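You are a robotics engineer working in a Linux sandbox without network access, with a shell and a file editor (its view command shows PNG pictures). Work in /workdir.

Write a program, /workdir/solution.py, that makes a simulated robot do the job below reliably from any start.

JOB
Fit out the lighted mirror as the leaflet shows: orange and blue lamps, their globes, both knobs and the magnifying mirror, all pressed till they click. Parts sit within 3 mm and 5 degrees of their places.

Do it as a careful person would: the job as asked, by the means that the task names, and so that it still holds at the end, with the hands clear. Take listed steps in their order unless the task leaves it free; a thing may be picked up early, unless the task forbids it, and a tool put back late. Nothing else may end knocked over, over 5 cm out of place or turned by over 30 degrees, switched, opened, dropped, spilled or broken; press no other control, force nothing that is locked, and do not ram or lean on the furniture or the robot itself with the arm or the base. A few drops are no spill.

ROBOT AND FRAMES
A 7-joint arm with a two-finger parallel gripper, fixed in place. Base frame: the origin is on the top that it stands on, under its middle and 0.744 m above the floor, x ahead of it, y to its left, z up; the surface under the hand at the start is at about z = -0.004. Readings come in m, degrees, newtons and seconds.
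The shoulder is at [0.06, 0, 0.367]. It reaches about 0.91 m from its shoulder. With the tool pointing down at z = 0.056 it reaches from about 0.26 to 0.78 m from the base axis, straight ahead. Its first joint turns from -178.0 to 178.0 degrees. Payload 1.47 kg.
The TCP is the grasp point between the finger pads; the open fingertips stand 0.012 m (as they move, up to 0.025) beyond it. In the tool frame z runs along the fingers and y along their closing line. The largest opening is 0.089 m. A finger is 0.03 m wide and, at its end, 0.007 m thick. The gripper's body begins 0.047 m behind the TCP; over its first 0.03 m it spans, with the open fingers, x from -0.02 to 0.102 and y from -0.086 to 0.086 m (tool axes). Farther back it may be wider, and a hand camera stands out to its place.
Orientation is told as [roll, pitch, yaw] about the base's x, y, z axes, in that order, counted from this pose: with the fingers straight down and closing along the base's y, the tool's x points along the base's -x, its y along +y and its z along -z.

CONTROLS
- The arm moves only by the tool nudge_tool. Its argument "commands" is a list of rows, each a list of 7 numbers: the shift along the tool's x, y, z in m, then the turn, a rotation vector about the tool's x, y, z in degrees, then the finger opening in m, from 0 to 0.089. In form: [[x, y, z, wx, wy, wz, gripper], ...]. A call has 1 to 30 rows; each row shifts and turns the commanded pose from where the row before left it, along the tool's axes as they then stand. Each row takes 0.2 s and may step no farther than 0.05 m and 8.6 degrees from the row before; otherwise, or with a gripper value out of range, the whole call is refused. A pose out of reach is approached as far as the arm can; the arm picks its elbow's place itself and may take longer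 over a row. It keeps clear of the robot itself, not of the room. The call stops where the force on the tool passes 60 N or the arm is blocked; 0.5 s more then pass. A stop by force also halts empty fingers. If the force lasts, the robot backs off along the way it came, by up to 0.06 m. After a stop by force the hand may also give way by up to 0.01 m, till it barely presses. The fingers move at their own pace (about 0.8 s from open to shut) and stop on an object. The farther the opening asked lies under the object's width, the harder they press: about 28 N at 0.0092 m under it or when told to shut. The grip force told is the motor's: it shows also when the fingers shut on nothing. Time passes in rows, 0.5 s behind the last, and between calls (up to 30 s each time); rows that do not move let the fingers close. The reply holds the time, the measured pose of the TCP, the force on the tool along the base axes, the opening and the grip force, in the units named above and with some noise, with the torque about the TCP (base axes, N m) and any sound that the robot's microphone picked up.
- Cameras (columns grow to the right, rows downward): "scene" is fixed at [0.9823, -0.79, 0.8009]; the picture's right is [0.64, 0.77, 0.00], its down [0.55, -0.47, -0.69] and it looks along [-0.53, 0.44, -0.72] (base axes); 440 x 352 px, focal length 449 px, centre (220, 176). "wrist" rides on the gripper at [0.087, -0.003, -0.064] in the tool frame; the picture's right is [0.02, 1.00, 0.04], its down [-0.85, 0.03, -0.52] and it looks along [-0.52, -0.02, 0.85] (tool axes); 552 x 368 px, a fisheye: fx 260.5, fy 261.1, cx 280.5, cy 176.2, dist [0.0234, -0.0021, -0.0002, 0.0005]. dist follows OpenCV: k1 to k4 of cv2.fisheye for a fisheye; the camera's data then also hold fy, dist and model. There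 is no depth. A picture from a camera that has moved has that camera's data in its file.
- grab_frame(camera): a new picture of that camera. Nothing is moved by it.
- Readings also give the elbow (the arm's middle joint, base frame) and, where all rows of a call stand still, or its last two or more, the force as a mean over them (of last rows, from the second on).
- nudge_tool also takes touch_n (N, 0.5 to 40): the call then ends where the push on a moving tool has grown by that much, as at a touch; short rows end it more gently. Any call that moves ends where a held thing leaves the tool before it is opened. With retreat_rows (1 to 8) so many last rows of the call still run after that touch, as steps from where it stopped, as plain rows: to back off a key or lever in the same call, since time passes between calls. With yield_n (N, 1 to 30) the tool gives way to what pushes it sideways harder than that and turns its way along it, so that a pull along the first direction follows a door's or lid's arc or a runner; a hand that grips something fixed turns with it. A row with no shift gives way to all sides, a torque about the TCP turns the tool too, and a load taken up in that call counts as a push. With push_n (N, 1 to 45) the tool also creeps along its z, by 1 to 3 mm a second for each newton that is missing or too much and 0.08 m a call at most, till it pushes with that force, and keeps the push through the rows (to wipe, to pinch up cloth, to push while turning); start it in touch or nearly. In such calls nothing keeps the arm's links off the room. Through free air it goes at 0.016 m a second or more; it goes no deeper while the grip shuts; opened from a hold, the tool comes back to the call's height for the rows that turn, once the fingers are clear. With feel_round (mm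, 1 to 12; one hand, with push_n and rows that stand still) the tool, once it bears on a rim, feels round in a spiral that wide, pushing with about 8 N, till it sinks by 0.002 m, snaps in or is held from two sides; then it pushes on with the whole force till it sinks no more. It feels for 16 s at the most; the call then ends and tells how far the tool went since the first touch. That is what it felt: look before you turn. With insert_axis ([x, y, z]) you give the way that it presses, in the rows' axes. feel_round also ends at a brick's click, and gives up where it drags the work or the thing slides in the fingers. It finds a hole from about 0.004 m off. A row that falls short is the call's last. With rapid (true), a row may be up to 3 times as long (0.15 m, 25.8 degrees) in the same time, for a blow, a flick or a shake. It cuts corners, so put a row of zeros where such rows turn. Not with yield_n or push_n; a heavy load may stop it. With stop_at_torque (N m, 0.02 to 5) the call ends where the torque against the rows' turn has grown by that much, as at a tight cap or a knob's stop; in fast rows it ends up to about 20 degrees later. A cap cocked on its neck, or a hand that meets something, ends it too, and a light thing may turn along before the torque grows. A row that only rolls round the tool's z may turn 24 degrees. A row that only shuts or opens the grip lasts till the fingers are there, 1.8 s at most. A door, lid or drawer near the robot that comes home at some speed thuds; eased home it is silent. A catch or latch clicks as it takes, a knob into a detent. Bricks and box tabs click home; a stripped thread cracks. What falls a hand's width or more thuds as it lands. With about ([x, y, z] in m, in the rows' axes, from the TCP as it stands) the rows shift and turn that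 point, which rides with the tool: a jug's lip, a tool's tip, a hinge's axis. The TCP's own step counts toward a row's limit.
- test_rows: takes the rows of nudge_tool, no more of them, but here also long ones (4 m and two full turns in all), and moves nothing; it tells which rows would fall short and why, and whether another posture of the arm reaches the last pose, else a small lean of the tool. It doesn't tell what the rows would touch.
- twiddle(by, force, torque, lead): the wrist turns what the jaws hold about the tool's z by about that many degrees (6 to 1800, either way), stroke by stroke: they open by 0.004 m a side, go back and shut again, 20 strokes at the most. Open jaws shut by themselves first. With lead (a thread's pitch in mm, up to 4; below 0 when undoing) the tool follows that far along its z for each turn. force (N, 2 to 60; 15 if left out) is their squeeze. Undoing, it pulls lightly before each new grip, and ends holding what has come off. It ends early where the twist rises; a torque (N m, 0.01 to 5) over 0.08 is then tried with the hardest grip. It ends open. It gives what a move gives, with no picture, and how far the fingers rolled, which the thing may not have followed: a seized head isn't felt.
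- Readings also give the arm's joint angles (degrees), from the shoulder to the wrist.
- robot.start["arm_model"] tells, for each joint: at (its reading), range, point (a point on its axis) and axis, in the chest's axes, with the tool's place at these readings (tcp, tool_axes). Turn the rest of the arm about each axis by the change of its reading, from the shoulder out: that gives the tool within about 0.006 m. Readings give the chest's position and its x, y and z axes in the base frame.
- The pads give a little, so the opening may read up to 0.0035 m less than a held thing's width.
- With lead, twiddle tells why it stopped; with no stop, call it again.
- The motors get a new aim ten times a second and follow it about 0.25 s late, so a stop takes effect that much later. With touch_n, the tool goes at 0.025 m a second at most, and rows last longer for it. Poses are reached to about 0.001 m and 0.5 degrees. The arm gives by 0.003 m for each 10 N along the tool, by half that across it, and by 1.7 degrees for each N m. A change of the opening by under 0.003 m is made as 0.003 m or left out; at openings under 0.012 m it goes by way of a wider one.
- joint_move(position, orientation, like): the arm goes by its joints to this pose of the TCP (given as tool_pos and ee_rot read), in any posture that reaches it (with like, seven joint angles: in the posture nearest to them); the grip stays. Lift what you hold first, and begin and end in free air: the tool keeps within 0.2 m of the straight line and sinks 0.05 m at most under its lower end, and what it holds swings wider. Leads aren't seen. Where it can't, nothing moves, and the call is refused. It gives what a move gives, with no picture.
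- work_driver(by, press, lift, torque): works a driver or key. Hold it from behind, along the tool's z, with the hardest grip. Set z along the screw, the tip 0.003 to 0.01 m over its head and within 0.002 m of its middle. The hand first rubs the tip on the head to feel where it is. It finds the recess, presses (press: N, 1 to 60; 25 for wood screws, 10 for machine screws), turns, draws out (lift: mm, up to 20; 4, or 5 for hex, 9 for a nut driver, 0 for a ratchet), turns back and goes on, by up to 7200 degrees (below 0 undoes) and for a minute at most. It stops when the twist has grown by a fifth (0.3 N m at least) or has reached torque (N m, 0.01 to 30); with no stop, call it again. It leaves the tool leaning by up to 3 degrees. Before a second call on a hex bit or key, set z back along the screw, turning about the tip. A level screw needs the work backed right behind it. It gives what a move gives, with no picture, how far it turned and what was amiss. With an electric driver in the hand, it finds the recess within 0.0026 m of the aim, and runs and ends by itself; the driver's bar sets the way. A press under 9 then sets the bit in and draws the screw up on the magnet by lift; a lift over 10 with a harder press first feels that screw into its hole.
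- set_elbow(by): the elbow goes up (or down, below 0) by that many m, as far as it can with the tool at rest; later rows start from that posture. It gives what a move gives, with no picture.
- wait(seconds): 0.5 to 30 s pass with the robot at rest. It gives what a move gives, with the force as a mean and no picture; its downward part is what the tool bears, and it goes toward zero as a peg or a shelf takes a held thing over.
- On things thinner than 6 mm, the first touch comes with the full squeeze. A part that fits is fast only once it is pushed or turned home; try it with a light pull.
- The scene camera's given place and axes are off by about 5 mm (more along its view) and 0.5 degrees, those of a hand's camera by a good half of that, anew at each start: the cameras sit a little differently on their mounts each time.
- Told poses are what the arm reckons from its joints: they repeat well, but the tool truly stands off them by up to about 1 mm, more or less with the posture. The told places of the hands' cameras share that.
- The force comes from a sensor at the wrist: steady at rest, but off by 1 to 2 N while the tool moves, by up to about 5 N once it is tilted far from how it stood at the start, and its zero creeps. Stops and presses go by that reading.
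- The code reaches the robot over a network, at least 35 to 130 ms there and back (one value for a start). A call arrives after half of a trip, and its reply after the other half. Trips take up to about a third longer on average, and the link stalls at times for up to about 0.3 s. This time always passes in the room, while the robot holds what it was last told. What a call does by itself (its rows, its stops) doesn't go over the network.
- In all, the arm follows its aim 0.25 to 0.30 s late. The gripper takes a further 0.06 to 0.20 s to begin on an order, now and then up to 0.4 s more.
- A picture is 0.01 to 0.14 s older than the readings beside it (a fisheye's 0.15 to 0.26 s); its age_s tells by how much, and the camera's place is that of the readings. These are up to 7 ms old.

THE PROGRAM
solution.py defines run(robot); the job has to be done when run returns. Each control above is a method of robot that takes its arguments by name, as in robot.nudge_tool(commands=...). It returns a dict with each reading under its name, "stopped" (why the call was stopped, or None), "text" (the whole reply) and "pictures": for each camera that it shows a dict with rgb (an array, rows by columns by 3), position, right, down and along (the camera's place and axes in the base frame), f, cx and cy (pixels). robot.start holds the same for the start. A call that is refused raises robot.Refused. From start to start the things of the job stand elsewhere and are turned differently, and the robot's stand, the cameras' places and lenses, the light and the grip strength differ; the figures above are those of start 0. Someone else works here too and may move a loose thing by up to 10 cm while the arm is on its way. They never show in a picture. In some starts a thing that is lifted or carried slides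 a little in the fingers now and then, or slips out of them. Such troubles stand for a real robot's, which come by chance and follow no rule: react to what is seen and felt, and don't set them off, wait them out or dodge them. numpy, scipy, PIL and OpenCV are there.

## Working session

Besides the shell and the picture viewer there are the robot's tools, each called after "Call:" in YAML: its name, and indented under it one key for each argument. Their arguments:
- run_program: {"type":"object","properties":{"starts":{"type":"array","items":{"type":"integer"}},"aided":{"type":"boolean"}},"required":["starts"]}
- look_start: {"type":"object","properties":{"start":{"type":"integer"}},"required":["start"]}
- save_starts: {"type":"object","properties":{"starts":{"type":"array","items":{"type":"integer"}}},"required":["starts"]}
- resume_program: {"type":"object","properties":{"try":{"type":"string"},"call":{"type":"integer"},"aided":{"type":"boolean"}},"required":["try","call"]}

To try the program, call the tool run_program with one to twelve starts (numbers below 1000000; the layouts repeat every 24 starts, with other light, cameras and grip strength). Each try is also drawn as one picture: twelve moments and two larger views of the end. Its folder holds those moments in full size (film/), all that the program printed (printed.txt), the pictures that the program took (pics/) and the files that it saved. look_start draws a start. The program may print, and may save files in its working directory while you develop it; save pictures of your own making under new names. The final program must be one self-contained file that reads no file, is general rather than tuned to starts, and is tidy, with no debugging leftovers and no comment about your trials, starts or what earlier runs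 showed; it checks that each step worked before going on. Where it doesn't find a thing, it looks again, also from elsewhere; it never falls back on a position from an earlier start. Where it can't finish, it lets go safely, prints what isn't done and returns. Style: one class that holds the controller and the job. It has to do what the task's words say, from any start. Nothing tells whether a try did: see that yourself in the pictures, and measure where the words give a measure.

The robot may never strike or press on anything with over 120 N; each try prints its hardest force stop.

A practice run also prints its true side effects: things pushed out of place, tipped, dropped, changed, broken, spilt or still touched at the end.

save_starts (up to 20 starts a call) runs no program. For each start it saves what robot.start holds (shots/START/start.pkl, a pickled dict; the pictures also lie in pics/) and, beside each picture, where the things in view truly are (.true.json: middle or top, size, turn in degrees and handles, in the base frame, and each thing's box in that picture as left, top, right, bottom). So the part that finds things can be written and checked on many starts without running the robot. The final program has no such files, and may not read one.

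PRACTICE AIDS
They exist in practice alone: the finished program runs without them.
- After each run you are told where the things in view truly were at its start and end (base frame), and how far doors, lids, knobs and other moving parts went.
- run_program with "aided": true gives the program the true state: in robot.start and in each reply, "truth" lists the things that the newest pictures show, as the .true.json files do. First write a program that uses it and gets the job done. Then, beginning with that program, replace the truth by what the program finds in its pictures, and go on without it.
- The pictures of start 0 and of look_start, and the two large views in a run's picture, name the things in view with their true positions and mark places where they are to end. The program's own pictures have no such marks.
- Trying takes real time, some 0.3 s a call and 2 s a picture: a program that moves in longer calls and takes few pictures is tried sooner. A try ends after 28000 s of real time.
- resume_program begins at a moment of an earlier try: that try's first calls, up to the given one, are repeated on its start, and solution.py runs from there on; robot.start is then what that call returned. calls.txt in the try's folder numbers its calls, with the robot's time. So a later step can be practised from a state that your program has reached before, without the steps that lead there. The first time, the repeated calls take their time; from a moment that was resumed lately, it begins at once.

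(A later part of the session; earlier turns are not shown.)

```bash
cd /workdir && wc -l src/*.py && cat src/a_head.py src/b_see.py
```

```text
  123 src/a_head.py
  130 src/b_see.py
  107 src/c_frame.py
   95 src/d_parts.py
  110 src/e_arm.py
  472 src/f_job.py
 1037 total
"""Fit out the lighted mirror: lamps, globes, knobs and the magnifying mirror."""
from functools import lru_cache
from itertools import product
from types import SimpleNamespace as Record

import cv2
import numpy as np
from scipy import ndimage
from scipy.optimize import least_squares
from scipy.spatial import cKDTree
from scipy.spatial.transform import Rotation

MM = 0.001
EX, EY, UP = np.eye(3)
LATTICE = np.array(list(product(np.linspace(-1, 1, 4), repeat=3)))
FINGERS_DOWN = np.diag([-1.0, 1.0, -1.0])
WIDE_OPEN = 0.089
HOVER = 0.05
CAMERA = np.array([0.087, -0.003, -0.064])
PEDESTAL, PEDESTAL_TOP = (-200, 150, -145, 290), 0.115

# How the red, green and blue of a material stand out from grey surroundings.
TINTS = dict(air=(0, 0, 0), glass=(0, 0, 0), steel=(0, 0, 0), white=(0.15, 0.15, 0.15),
             brass=(0.5, 0.4, -0.9), orange=(0.9, 0, -0.9), blue=(-0.9, 0, 0.9), red=(0.9, -0.5, -0.4),
             slate=(-0.25, -0.2, 0.05), black=(-0.3, -0.2, -0.15))

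# Round things as stacks of tubes: (from, to, inner radius, outer radius, material), in mm at unit scale.
LAMP_FOOT = [(0, 9.7, 0, 4.6, "steel"), (9.7, 16.2, 0, 7.2, "white")]
SHAPES = {
    "orange lamp": LAMP_FOOT + [(16.2, 31.8, 0, 6.8, "orange"), (31.8, 34.8, 0, 4.8, "orange")],
    "blue lamp": LAMP_FOOT + [(16.2, 31.8, 0, 6.8, "blue"), (31.8, 34.8, 0, 4.8, "blue")],
    "globe": [(0, 10.4, 11.5, 14, "brass")],
    "red knob": [(0, 15.6, 0, 11.3, "red")],
    "black knob": [(0, 15.6, 0, 11.3, "black")],
    "magnifier": [(0, 12.2, 0, 6, "brass"), (12.2, 20.7, 20.6, 23, "brass"), (12.2, 20.7, 0, 20.6, "glass")],
    "socket": [(0, 1.5, 0, 15.8, "brass"), (1.5, 9.4, 0, 10.9, "brass"), (9.4, 9.7, 5.35, 10.3, "slate"),
               (9.4, 9.6, 0, 5.35, "black")],
    "pin": [(0, 11, 0, 2.6, "brass")],
}
BALL_AT, BALL_RADIUS = 23, 16.8

# Length and greatest radius of the things that lie about.
SIZES = {"orange lamp": (34.8, 7.2), "blue lamp": (34.8, 7.2), "globe": (42, 18.3), "red knob": (16, 11.6),
         "black knob": (16, 11.6), "magnifier": (21, 23), "holder": (12, 7.8), "socket": (9.7, 10.9), "pin": (12, 3)}

# Where along a part the pads may take it, best first, and how far below that point they reach, in mm.
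GRIPS = dict(lamp=((27, 30, 23, 17), (7, 4)), globe=((23, 28), (11, 6)), knob=((10, 14), (7, 2)),
             magnifier=((16.5,), (9, 3)))

# The spots that give things away from above, plainest first: kind, material, inner and outer radius,
# the spot's place along the thing's axis, and the least likeness that is worth a closer fit.
SPOTS = [("red knob", "red", 0, 11, 8, 0.5), ("orange lamp", "orange", 0, 8, 25, 0.5),
         ("blue lamp", "blue", 0, 8, 25, 0.5), ("magnifier", "brass", 19, 23, 16, 0.22),
         ("globe", "brass", 11, 14, 5, 0.15), ("black knob", "black", 0, 11, 8, 0.3),
         ("globe", "brass", 0, 9, 6, 0.35)]

# Bounds on log(red / green) and log(green / blue) in the middle of a full spot.
HUES = dict(red=((0.45, -0.4), (2, 0.35)), orange=((0.18, 0.38), (1, 2)), blue=((-1.2, -0.8), (-0.2, -0.1)),
            black=((-0.17, -0.3), (0.17, 0.1)), brass=((-0.05, 0.18), (0.32, 1)))

# The mirror frame, from the middle of its face: x to the right, y toward its top, in mm at unit scale.
BORDER, GLASS = (-134.5, 134.5, -120, 120), (-76, 76, -68.5, 61.5)
THICKNESS = 24.8
WARM = [(-106, 91.5), (106, 91.5), (-106, -43.1), (106, -43.1)]
COOL = [(-35.5, 91.5), (35.5, 91.5), (-106, 24.2), (106, 24.2)]
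DIMMER, TONE, SWIVEL = (-81.4, -90.4), (-18.8, -90.5), (58.4, -94.8)

# The mat that the kit lies on, from its middle.
MAT, MAT_THICKNESS = (-327.5, 327.5, -158.5, 158.5), 8
HOLDERS = list(product((192.6, 240.4, 288), (-119, -66, -13)))[:-1]

# The leaflet's steps: part, seat, and the height of the part's foot over the face when it is home.
STEPS = ([("orange lamp", seat, 0) for seat in WARM] + [("blue lamp", seat, 0) for seat in COOL]
         + [("globe", seat, 2) for seat in sorted(WARM + COOL, reverse=True)]
         + [("red knob", TONE, 0), ("black knob", DIMMER, 0), ("magnifier", SWIVEL, 0)])


def unit(v):
    return v / (np.linalg.norm(v, axis=-1, keepdims=True) + 1e-12)


def norm(v):
    return np.linalg.norm(v, axis=-1)


def level(v):
    """The horizontal part of a vector."""
    return v * [1, 1, 0]


def turn(axis, degrees):
    return Rotation.from_rotvec(np.asarray(axis) * np.radians(degrees)).as_matrix()


def heading(v):
    return np.degrees(np.arctan2(v[1], v[0]))


def within(xy, box, margin=0):
    return ((xy[..., :2] + margin > box[::2]) & (xy[..., :2] - margin < box[1::2])).all(-1)


def tool(yaw, pitch):
    """Tool axes: the wrist leans toward the heading yaw by pitch, which lifts the camera on the far side."""
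    return turn(UP, yaw) @ turn(EY, pitch) @ FINGERS_DOWN


def fingertip(gap):
    """How far the fingertips stand beyond the TCP at this opening."""
    return MM * np.interp(gap / MM, [0, 15, 30, 45, 60, 75, 89], [24.3, 25, 24.7, 23.6, 20.8, 17, 12.2])


@lru_cache(maxsize=None)
def hand_boxes(gap):
    """Middles and half sizes, in tool axes, of the boxes that make up the hand; the pads come first."""
    y, z = gap / MM / 2, fingertip(gap) / MM
    finger = [(-15, 15, y, y + 7, z - 42, z), (-9, 9, y + 7, y + 14, z - 52, z - 10),
              (-13, 13, y, y + 30, z - 70, z - 46), (-15, 15, 0, min(y + 52, 86), -95, z - 62)]
    boxes = [(a, b, side * c, side * d, e, f) for a, b, c, d, e, f in finger for side in (1, -1)]
    boxes += [(-22, 30, -54, 54, -100, -47), (-40, 40, -54, 54, -170, -90), (-60, -35, -25, 25, -123, -86),
              (30, 100, -8, 8, -105, -76), (82, 106, -16, 16, -85, -57), (100, 118, -16, 16, -95, -72)]
    ends = np.array(boxes).reshape(-1, 3, 2) * MM
    return ends.mean(2), np.ptp(ends, axis=2) / 2


def make_shot(picture, tool_pos, tool_rot, gap):
    """A wrist picture with its lens, its pose as told, and a mask of what the hand leaves free."""
    axes = Rotation.from_matrix(np.transpose([picture[k] for k in ("right", "down", "along")])).as_matrix()
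    shot = Record(rgb=cv2.GaussianBlur(picture["rgb"].astype("f4"), (0, 0), 0.7) + 8, tool_rot=tool_rot,
                  pos=np.array(picture["position"]), axes=axes, lens=[*picture["dist"][::-1], 1],
                  focal=np.array([picture["f"], picture["fy"]]),
                  centre=np.array([picture["cx"], picture["cy"]]) - 0.5)
    shot.told = shot.pos, shot.axes
    rows, cols = np.indices(shot.rgb.shape[:2])
    free = (np.hypot(cols - shot.centre[0], rows - shot.centre[1]) < 1.04 * shot.focal[0]).astype("u1")
    for middle, half in list(zip(*hand_boxes(gap)))[:9]:
        pixels = project(shot, tool_pos + (middle + half * LATTICE) @ tool_rot.T)
        cv2.fillConvexPoly(free, cv2.convexHull(pixels.round().astype("i4")), 0)
    shot.free = cv2.erode(free, np.ones((13, 13))).astype("f4")
    return shot


def remount(shot, error):
    """Correct a shot's pose by the shift and turn of the camera on its bracket."""
    shot.pos = shot.told[0] + shot.tool_rot @ error[:3]
    shot.axes = shot.told[1] @ Rotation.from_rotvec(error[3:6]).as_matrix()
    return shot


def project(shot, points):
    d = (points - shot.pos) @ shot.axes
    r = np.hypot(d[..., 0], d[..., 1]) + 1e-12
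    angle = np.arctan2(r, d[..., 2])
    return shot.centre + shot.focal * d[..., :2] * (angle * np.polyval(shot.lens, angle ** 2) / r)[..., None]


def sample(shot, points):
    """Colours at a 2-D array of points, and whether each is in free view."""
    pixels = project(shot, points).astype("f4")
    return (cv2.remap(shot.rgb, pixels, None, cv2.INTER_LINEAR, borderMode=cv2.BORDER_REPLICATE),
            cv2.remap(shot.free, pixels, None, cv2.INTER_NEAREST))


def plane(middle, reach, step):
    """A level square grid of points round a middle."""
    ticks = np.arange(-round(reach / step), round(reach / step) + 1) * step
    return middle + ticks[:, None, None] * EX + ticks[None, :, None] * EY


def first_material(tubes, eye, points):
    """The material that each ray from the eye through a point meets first, all in the shape's own axes."""
    ray = unit(points - eye)
    flat = (ray[:, :2] ** 2).sum(1) + 1e-12
    nearest = -(ray[:, :2] @ eye[:2]) / flat
    miss = eye[:2] @ eye[:2] - nearest ** 2 * flat
    depth, material = np.full(len(ray), np.inf), np.zeros(len(ray), int)
    for low, high, inner, outer, name in tubes:
        caps = np.sort([(s - eye[2]) / (ray[:, 2] + 1e-12) for s in (low, high)], axis=0)
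        bore, chord = (np.sqrt(np.maximum(r * r - miss, 0) / flat) for r in (inner, outer))
        enter = np.maximum(caps[0], nearest - chord)
        enter = np.where(abs(enter - nearest) < bore, nearest + bore, enter)
        hit = enter < np.minimum(np.minimum(caps[1], nearest + chord), depth)
        depth[hit], material[hit] = enter[hit], list(TINTS).index(name)
    return material


def outline(tubes, eye, ball=None):
    """Visible edges of a round shape, in its own axes: rows of point, normal and expected colour step."""
    toward = unit(level(eye) + 1e-6 * EX)
    aside = np.cross(UP, toward)
    points, tangents = [], []
    for s, r in {(s, r) for tube in tubes for s in tube[:2] for r in tube[2:4] if r}:
        angle = np.linspace(0, 2 * np.pi, int(8 + 1.6 * r), endpoint=False)[:, None]
        radial = np.cos(angle) * toward + np.sin(angle) * aside
        points += list(s * UP + r * radial)
        tangents += list(np.cross(UP, radial))
    for (low, high, _, r, _), side in product(tubes, (1, -1)):
        for s in np.arange(low + 1, high - 0.5, 1.7):
            points.append(s * UP + r * (side * aside + toward * r / max(norm(eye[:2]), 3 * r)))
            tangents.append(UP)
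    points = np.array(points)
    normals = unit(np.cross(tangents, eye - points))
    inside, outside = (first_material(tubes, eye, points + step * normals) for step in (-0.3, 0.3))
    tints = np.array(list(TINTS.values()))
    edges = np.c_[points, normals, tints[inside] - tints[outside]][inside != outside]
    if ball is not None:
        view, angle = unit(eye - ball * UP), np.linspace(0, 2 * np.pi, 36, endpoint=False)[:, None]
        radial = np.cos(angle) * np.cross(aside, view) + np.sin(angle) * aside
        rim = ball * UP + radial * BALL_RADIUS / np.sqrt(1 - (BALL_RADIUS / norm(eye - ball * UP)) ** 2)
        seen = (first_material(tubes, eye, rim) == 0) & (radial[:, 2] > -0.7)
        edges = np.r_[edges, np.c_[rim, radial, np.full_like(rim, 0.3)][seen]]
    return edges


def edge_score(shots, edges, pos, rot, scale, pixels, squash=np.arcsinh):
    """Mean contrast across the edges (one set for each shot), for a batch of poses."""
    total, count = 0, 10
    for shot, rows in zip(shots, edges):
        points = pos[:, None] + rows[:, :3] * scale * MM @ rot.transpose(0, 2, 1)
        step = rows[:, 3:6] @ rot.transpose(0, 2, 1) * (pixels / shot.focal[0] * norm(points - shot.pos))[..., None]
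        (inside, free_in), (outside, free_out) = sample(shot, points - step), sample(shot, points + step)
        change = (inside - outside) / (inside + outside)
        contrast = squash(((change * rows[:, 6:]).sum(-1) + 0.2 * norm(change)) / 0.04)
        total = total + (contrast * free_in * free_out).sum(1)
        count = count + (free_in * free_out).sum(1)
    return total / count


def fit(shots, edges_from, pos, rot, scale, spread, pivot=0.0, rounds=15):
    """Move a pose till the outline lies on the pictures' edges; gives position, axes and score.

    Each row of spread is a motion (shift, then turn about the pivot on the thing's axis) to be searched."""
    random = np.random.default_rng(0)
    middle, cover = pos + pivot * rot[:, 2], np.eye(len(spread))
    for i in range(rounds):
        if i % 4 == 0:
            edges = [edges_from((shot.pos - pos) @ rot / (scale * MM)) for shot in shots]
        draws = random.multivariate_normal(np.zeros(len(spread)), cover, 20 * len(spread))
        moves = draws @ spread
        rots = Rotation.from_rotvec(moves[:, 3:]).as_matrix() @ rot
        scores = edge_score(shots, edges, middle + moves[:, :3] - pivot * rots[:, :, 2], rots, scale,
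                            max(1.2, 3 * 0.8 ** i))
        best = draws[np.argsort(-scores)[:len(draws) // 8]]
        cover = 0.3 * cover + 0.7 * best.T @ best / len(best)
        move = best.mean(0) @ spread
        middle, rot = middle + move[:3], Rotation.from_rotvec(move[3:]).as_matrix() @ rot
        pos = middle - pivot * rot[:, 2]
    return pos, rot, edge_score(shots, edges, pos[None], rot[None], scale, 1.5, lambda c: np.tanh(c).clip(0) ** 2)[0]


def motions(shifts=(), turns=()):
    """Rows for fit's spread, from shifts in mm and turns in degrees."""
    return np.array([[*np.multiply(s, MM), 0, 0, 0] for s in shifts] + [[0, 0, 0, *np.radians(t)] for t in turns])
```

```bash
cd /workdir && cat src/c_frame.py src/d_parts.py
```

```text
def edges_of(kind):
    return lambda eye: outline(SHAPES[kind], eye, BALL_AT if kind == "globe" else None)


def box_edges(box, paler):
    """Edges round a level rectangle that is paler (or darker) than its surroundings."""
    left, right, low, high = box
    rows = []
    for x, y in np.linspace((left, low), (right, high), 28)[2:-2]:
        rows += [(px, py, 0, nx, ny, 0, paler, paler, paler) for px, py, nx, ny in
                 ((x, low, 0, -1), (x, high, 0, 1), (left, y, -1, 0), (right, y, 1, 0))]
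    return np.array(rows)


def frame_edges(eye, done):
    """Visible edges of the mirror frame with the parts of the done steps on it."""
    rows = [*box_edges(BORDER, 0.3), *box_edges(GLASS, -0.3)]
    for seat in WARM + COOL + [DIMMER, TONE, SWIVEL]:
        tubes = SHAPES["socket" if seat in WARM + COOL else "pin"] + [
            (tube[0] + foot, tube[1] + foot, *tube[2:]) for kind, at, foot in done if at == seat
            for tube in SHAPES[kind]]
        rows += list(outline(tubes, eye - [*seat, 0]) + np.pad(seat, (0, 7)))
    return np.array(rows)


def match_frame(shot, height):
    """Rough position and axes of the frame: its white border is matched against a view from above."""
    step, reach = 4, 38
    grid = plane(np.array([*shot.pos[:2], height]), 0.6, step * MM)
    rgb, free = sample(shot, grid)
    pale = rgb.min(2)
    pale = np.where(free > 0, pale, np.median(pale[free > 0]))
    best = (-1,)
    for yaw in range(0, 360, 3):
        xy = (plane(0, reach * step, step) @ turn(UP, yaw))[..., :2]
        border, glass = within(xy, BORDER), within(xy, GLASS)
        sockets = norm(xy[:, :, None] - (WARM + COOL)).min(-1) < 14
        template = cv2.GaussianBlur((1.0 * border - 0.8 * glass - 1.5 * sockets).astype("f4"), (0, 0), 1)
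        _, score, _, (col, row) = cv2.minMaxLoc(cv2.matchTemplate(pale, template, cv2.TM_CCOEFF_NORMED))
        best = max(best, (score, yaw, row + reach, col + reach))
    return grid[best[2:]], turn(UP, best[1])


def find_mat(shots, frame):
    """The mat under the frame."""
    edges, best = box_edges(MAT, -0.3), (-1,)
    middles = plane(frame.pos - THICKNESS * frame.scale * MM * UP, 0.1, 0.007).reshape(-1, 3)
    for yaw in range(-25, 26):
        rot = turn(UP, yaw) @ frame.rot
        scores = edge_score(shots, [edges] * len(shots), middles, rot[None], frame.scale, 3, np.tanh)
        best = max(best, (scores.max(), scores.argmax(), yaw))
    pos, rot, _ = fit(shots, lambda eye: edges, middles[best[1]], turn(UP, best[2]) @ frame.rot, frame.scale,
                      motions([3 * EX, 3 * EY], [UP / 2]))
    return Record(pos=pos, rot=rot)


def calibrate(shots, frame, face_height):
    """Adjust the camera's mount and the frame's place and size together to the sockets seen in many shots."""
    seats = np.c_[WARM + COOL, np.full(8, 7)] * MM
    sightings = []
    for shot, seat in product(shots, seats):
        foot = frame.pos + frame.rot @ level(seat) * frame.scale
        foot, _, score = fit([shot], edges_of("socket"), foot, np.eye(3), frame.scale,
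                             motions([3 * EX, 3 * EY]), rounds=12)
        if score > 0.6 and sample(shot, plane(foot, 0.02, 0.01))[1].all():
            sightings.append((shot, seat, project(shot, foot + seat[2] * frame.scale * UP)))

    def misfit(x):
        rot = turn(UP, x[9]) @ frame.rot
        seen = [project(remount(shot, x), x[6:9] + rot @ seat * x[10]) - pixel for shot, seat, pixel in sightings]
        return np.r_[np.ravel(seen), x[:3] / 0.01, x[3:6] / 0.02, (x[8] - face_height) / MM * np.ones(16)]

    x = least_squares(misfit, np.r_[np.zeros(6), frame.pos[:2], face_height, 0, frame.scale],
                      loss="soft_l1", f_scale=0.5, x_scale="jac").x
    return x[:6], Record(pos=x[6:9], rot=turn(UP, x[9]) @ frame.rot, scale=x[10])


def raised_points(shots, floor):
    """Points on whatever stands above the floor height, from three shots taken side by side."""
    distance = shots[0].pos[2] - floor
    step = distance / 250
    grid = plane(np.array([*shots[0].pos[:2], floor]), 1.1 * distance, step)
    views = []
    for shot in shots:
        rgb, free = sample(shot, grid)
        grey = np.log(rgb.sum(2))
        views.append((cv2.GaussianBlur(grey, (0, 0), 0.8) - cv2.GaussianBlur(grey, (0, 0), 4), free))

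    def pool(image):
        return cv2.GaussianBlur(image, (0, 0), 3)

    first, free = views[0]
    heights = distance * (1 - 1 / np.linspace(0.8, 2.6, 130))
    power, costs = pool(first ** 2), np.zeros((len(heights), *first.shape), "f4")
    for (cost, height), (shot, view) in product(zip(costs, heights), zip(shots[1:], views[1:])):
        base = shots[0].pos - shot.pos
        shift = base[:2] * height / (shot.pos[2] - floor - height) / step
        moved, seen = (cv2.warpAffine(image, np.c_[np.eye(2), -shift[::-1]], first.shape) for image in view)
        cost += np.where(seen > 0.5, pool((first - moved) ** 2) / (power + pool(moved ** 2) + 1e-5), 0.3)
    height = heights[costs.argmin(0)]
    rival = np.where(abs(heights[:, None, None] - height) > distance / 12, costs, 9).min(0)
    sure = (costs.min(0) < 0.2) & (rival > 2 * costs.min(0)) & (abs(first) > 0.012) & (first ** 2 > power)
    sure &= (free > 0) & (height > distance / 25) & (height < heights[-1])
    points = (grid + (shots[0].pos - grid) * (height / (shots[0].pos[2] - floor))[..., None])[sure]
    return points[cKDTree(points).query_ball_point(points, 8 * step, return_length=True) > 14]


def axes_along(axis):
    """Axes whose z is the given direction."""
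    return turn(UP, heading(axis)) @ turn(EY, np.degrees(np.arccos(np.clip(axis[2], -1, 1))))


def mosaic(shots, grid):
    """Colours on a grid of points, each taken mostly from the shots that look straightest down on it."""
    total, weights = 0, 0
    for shot in shots:
        rgb, free = sample(shot, grid)
        weight = (free * unit(shot.pos - grid)[..., 2] ** 10 + 1e-9)[..., None]
        total, weights = total + rgb * weight, weights + weight
    return (total / weights).astype("f4")


def standing_out(rgb):
    """How small things differ from their surroundings in a mosaic, mostly in hue."""
    around = cv2.medianBlur((rgb * 0.95).astype("u1"), 35) / 0.95 + 0.5
    image = np.log(rgb / around)
    return image - 0.75 * image.mean(2, keepdims=True)


def likeness(image, material, inner, outer, step):
    """How much each place of the image looks like a ring or disc of the material."""
    radius = norm(plane(0, outer + 4, step))
    window = (radius <= outer + 4).astype("f4")
    spot = cv2.GaussianBlur(((radius >= inner) & (radius <= outer)).astype("f4"), (0, 0), 1.2 / step)
    spot = (spot - spot.sum() / window.sum()) * window
    tint = unit(TINTS[material] - 0.75 * np.mean(TINTS[material], keepdims=True))
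    variance = (cv2.filter2D(image ** 2, -1, window) - cv2.filter2D(image, -1, window) ** 2 / window.sum()).sum(2)
    return cv2.filter2D(image @ tint, -1, spot) / norm(spot.ravel()) / np.sqrt(variance + 4e-4 * window.sum())


def fit_part(shots, kind, middle, axis, scale, shift, tilt):
    """The part that best fits the shots near a first guess, searched by these mm and degrees."""
    rot, half = axes_along(axis), SIZES[kind][0] / 2 * scale * MM
    spread = motions(np.eye(3) * shift, tilt * rot.T[:2] if tilt else ())
    pos, rot, score = fit(shots, edges_of(kind), middle - half * axis, rot, scale, spread, half)
    return Record(kind=kind, middle=pos + half * rot[:, 2], axis=rot[:, 2], score=score)


def best_shots(shots, point, count):
    """The nearest shots that show a point freely."""
    free = [shot for shot in shots if sample(shot, plane(point, 0.015, 0.015))[1].all()]
    return sorted(free, key=lambda shot: norm(shot.pos - point))[:count]


def part_at(shots, kind, ground, along, scale):
    """The best fit of a thing that stands or lies with its spot over a point of the ground."""
    length, radius = np.multiply(SIZES[kind], scale * MM)
    poses = [(ground + length / 2 * UP, UP)]
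    for yaw in range(0, 360, 20) if kind != "magnifier" else ():
        axis = turn(UP, yaw) @ EX
        poses.append((ground + radius * UP + (length / 2 - along * scale * MM) * axis, axis))
    jitter, trials = plane(0, 3 * MM, 1.5 * MM).reshape(-1, 3), []
    for middle, axis in poses:
        pos, rot = middle - length / 2 * axis, axes_along(axis)
        edges = [edges_of(kind)((shot.pos - pos) @ rot / (scale * MM)) for shot in shots[:2]]
        scores = edge_score(shots, edges, pos + jitter, rot[None], scale, 2)
        trials.append((scores.max(), middle + jitter[scores.argmax()], axis))
    standing = fit_part(shots, kind, *trials[0][1:], scale, (2, 2, 4), 0)
    lying = [fit_part(shots, kind, middle, axis, scale, (2, 2, 4), 10)
             for _, middle, axis in sorted(trials[1:], key=lambda trial: -trial[0])[:2]]
    odds = -0.3 if "lamp" in kind else 0.1 if "knob" in kind else 0.03
    return max([standing] + lying, key=lambda part: part.score + odds * (part is standing))


def core(part, scale):
    """A few points down the middle of a part."""
    length, radius = SIZES[part.kind]
    return part.middle + np.linspace(-1, 1, 5)[:, None] * max(0, length / 2 - 0.6 * radius) * scale * MM * part.axis


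def find_parts(shots, grid, allowed, scale):
    """The things that lie on the allowed places of a grid of ground points, surest first."""
    rgb, step = mosaic(shots, grid + 7 * MM * UP), norm(grid[1, 0, :2] - grid[0, 0, :2])
    image, hues = standing_out(rgb), -np.diff(np.log(cv2.GaussianBlur(rgb, (0, 0), 2)))
    fits, parts = [], []
    for kind, material, inner, outer, along, least in SPOTS:
        like = likeness(image, material, inner, outer, step / MM / scale)
        hue_fits = (inner > 0) | ((hues > HUES[material][0]) & (hues < HUES[material][1])).all(2)
        peaks = np.argwhere((like == ndimage.maximum_filter(like, 9)) & (like > least) & allowed & hue_fits)
        for peak in sorted(map(tuple, peaks), key=lambda peak: -like[peak])[:16 if material == "brass" else 8]:
            views = best_shots(shots, grid[peak], 4)
            if len(views) > 1 and not any(part.score > 0.8 and norm(level(core(part, scale) - grid[peak])).min()
                                          < 0.8 * SIZES[part.kind][1] * MM for part in fits):
                fits.append(part_at(views, kind, grid[peak], along, scale))
                fits[-1].like = like[peak]
    for part in sorted(fits, key=lambda part: -part.score):
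        if part.score > 0.5 and all(norm(core(part, scale)[:, None] - core(other, scale)).min()
                                    > 0.6 * (SIZES[part.kind][1] + SIZES[other.kind][1]) * MM for other in parts):
            parts.append(part)
    return parts
```

```bash
cd /workdir && cat src/e_arm.py
```

```text
def arm_model(start):
    """The arm's joints in the base frame, with limits that keep off the stops and off a straight elbow."""
    model, axes, origin = start["arm_model"], np.array(start["chest axes"]), np.array(start["chest position"])
    low, high = np.transpose(model["range"]) + [[6], [-6]]
    low[3] = 35
    return Record(at=np.array(model["at"]), points=model["point"] @ axes + origin, axes=unit(model["axis"] @ axes),
                  tcp=model["tcp"] @ axes + origin, rot=(model["tool_axes"] @ axes).T, low=low, high=high)


def forward(arm, joints):
    """TCP, tool axes, and the joints' points and axes, for rows of joint angles."""
    rot, shift, points, axes = np.tile(np.eye(3), (len(joints), 1, 1)), 0, [], []
    for point, axis, angles in zip(arm.points, arm.axes, (joints - arm.at).T):
        points.append(rot @ point + shift)
        axes.append(rot @ axis)
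        rot = rot @ turn(axis, angles[:, None])
        shift = points[-1] - rot @ point
    return rot @ arm.tcp + shift, rot @ arm.rot, np.stack(points, 1), np.stack(axes, 1)


def inverse(arm, pos, rot, joints):
    """Joint angles near the given ones for a batch of poses, and whether each pose is reached."""
    for _ in range(30):
        tcp, tool_rot, points, axes = forward(arm, joints)
        error = np.c_[pos - tcp, 0.3 * Rotation.from_matrix(rot @ tool_rot.transpose(0, 2, 1)).as_rotvec()]
        motion = np.concatenate([np.cross(axes, tcp[:, None] - points), 0.3 * axes], 2)
        ease = np.where((joints > arm.low) & (joints < arm.high), [1, 1, 0.2, 1, 1, 1, 1], 0.01)[..., None]
        normal = motion.transpose(0, 2, 1) @ (ease * motion) + 2e-4 * np.eye(6)
        step = np.degrees(ease * motion @ np.linalg.solve(normal, error[..., None]))[..., 0]
        joints = (joints + step / np.maximum(1, abs(step).max(1, keepdims=True) / 20)).clip(arm.low, arm.high)
    return joints, norm(error) < MM


def postures(arm, pos, rot):
    """Elbow-up joint angles for a batch of poses, and whether each pose is reached."""
    seeds = np.tile([0.0, 10, 0, 120, 0, 50, 0], (len(pos), 1))
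    seeds[:, 0] = heading((pos - arm.points[0]).T)
    seeds[:, 6] = (seeds[:, 0] - heading(rot[:, :, 1].T) + 90) % 360 - 180
    joints, reached = inverse(arm, pos, rot, seeds)
    seeds[:, 6] = -170 * np.sign(seeds[:, 6])
    others, also = inverse(arm, pos, rot, seeds)
    return np.where(reached[:, None], joints, others), reached | also


@lru_cache(maxsize=None)
def cylinder(length, radius):
    rings = [(s, radius) for s in np.linspace(-length / 2, length / 2, int(length / 6) + 2)]
    return np.array([(r * np.cos(angle), r * np.sin(angle), s)
                     for s, r in rings + [(-length / 2, radius / 2), (length / 2, radius / 2)]
                     for angle in np.linspace(0, 2 * np.pi, int(r) + 5, endpoint=False)])


def surface(part, scale):
    """Points on the cylinder round a part."""
    return part.middle + cylinder(*SIZES[part.kind]) @ axes_along(part.axis).T * scale * MM


def hand_distance(pose, obstacles):
    """The least distance of the hand from obstacles, which are rows of point and radius."""
    middles, halves = hand_boxes(pose.gap)
    local = (obstacles[:, :3] - pose.pos) @ pose.rot
    near = (abs(local - [0.03, 0, -0.075]) < [0.125, 0.12, 0.135]).all(1)
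    apart = np.maximum.reduce([abs(local[near, i, None] - middles[:, i]) - halves[:, i] for i in range(3)])
    apart[:, 4:] -= 2 * MM
    return (apart - obstacles[near, 3:]).min(initial=0.02)


def grasps(part, scale, ground):
    """Poses of the hand that pinch a part, each with a cost and with how the part then sits in the hand."""
    length, radius = np.multiply(SIZES[part.kind], scale * MM)
    spots, depths = GRIPS[part.kind.split()[-1]]
    aside = axes_along(part.axis)[:, 1]
    if abs(part.axis[2]) > 0.9:
        lines = [(turn(part.axis, angle) @ aside, 2 * radius, 0) for angle in range(0, 180, 15)]
        spots = spots[:1]
    else:
        lines = [(turn(part.axis, angle) @ aside, 2 * radius, abs(angle) / 15) for angle in (0, -12, 12, -25, 25)]
    holds = [(line, width, spot * scale * MM - length / 2, cost + 0.3 * rank)
             for (line, width, cost), (rank, spot) in product(lines, enumerate(spots))]
    if abs(part.axis[2]) < 0.6:
        holds.append((part.axis, length, 0, 1.5))
    for (line, width, along, cost), side, pitch, depth, margin in product(
            holds, (1, -1), (0, 15, -15, -25, 30, 42, 50, 55), depths, (6, 3)):
        down = unit(line[2] * line - UP)
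        rot = np.c_[np.cross(side * line, down), side * line, down] @ turn(EY, pitch)
        point, gap = part.middle + along * part.axis, width + 2 * margin * MM
        room = (point[2] - ground - 0.6 * MM - (gap / 2 + 7 * MM) * abs(line[2])) / -down[2]
        reach, slope = min(depth * MM, room), abs(np.sin(np.radians(pitch))) + 1e-9
        if reach > 2 * MM:
            edge = min(30 * MM, reach / slope) / 2
            pinch = np.array([np.sign(pitch) * (edge - 15 * MM), 0,
                              fingertip(width) - (reach - slope * edge) / np.cos(np.radians(pitch))])
            held = Record(kind=part.kind, middle=pinch - along * part.axis @ rot, axis=part.axis @ rot, width=width)
            yield Record(pos=point - rot @ pinch, rot=rot, gap=gap, held=held,
                         cost=cost + (pitch / 50) ** 2 + 2 * (1 - reach / MM / depths[0]) + (margin < 6))


def placings(held, middle, axis):
    """Poses of the hand that bring a held part to a place."""
    for angle in range(0, 360, 15):
        rot = turn(axis, angle) @ axes_along(axis) @ axes_along(held.axis).T
        if rot[2, 2] < -0.35:
            yield Record(pos=middle - rot @ held.middle, rot=rot, gap=held.width + 8 * MM, cost=5 * abs(rot[2, 1]))


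def in_room(held, pos, rot):
    """Where a held part is when the hand has this pose."""
    return Record(kind=held.kind, middle=pos + rot @ held.middle, axis=rot @ held.axis, score=1, like=1)
```

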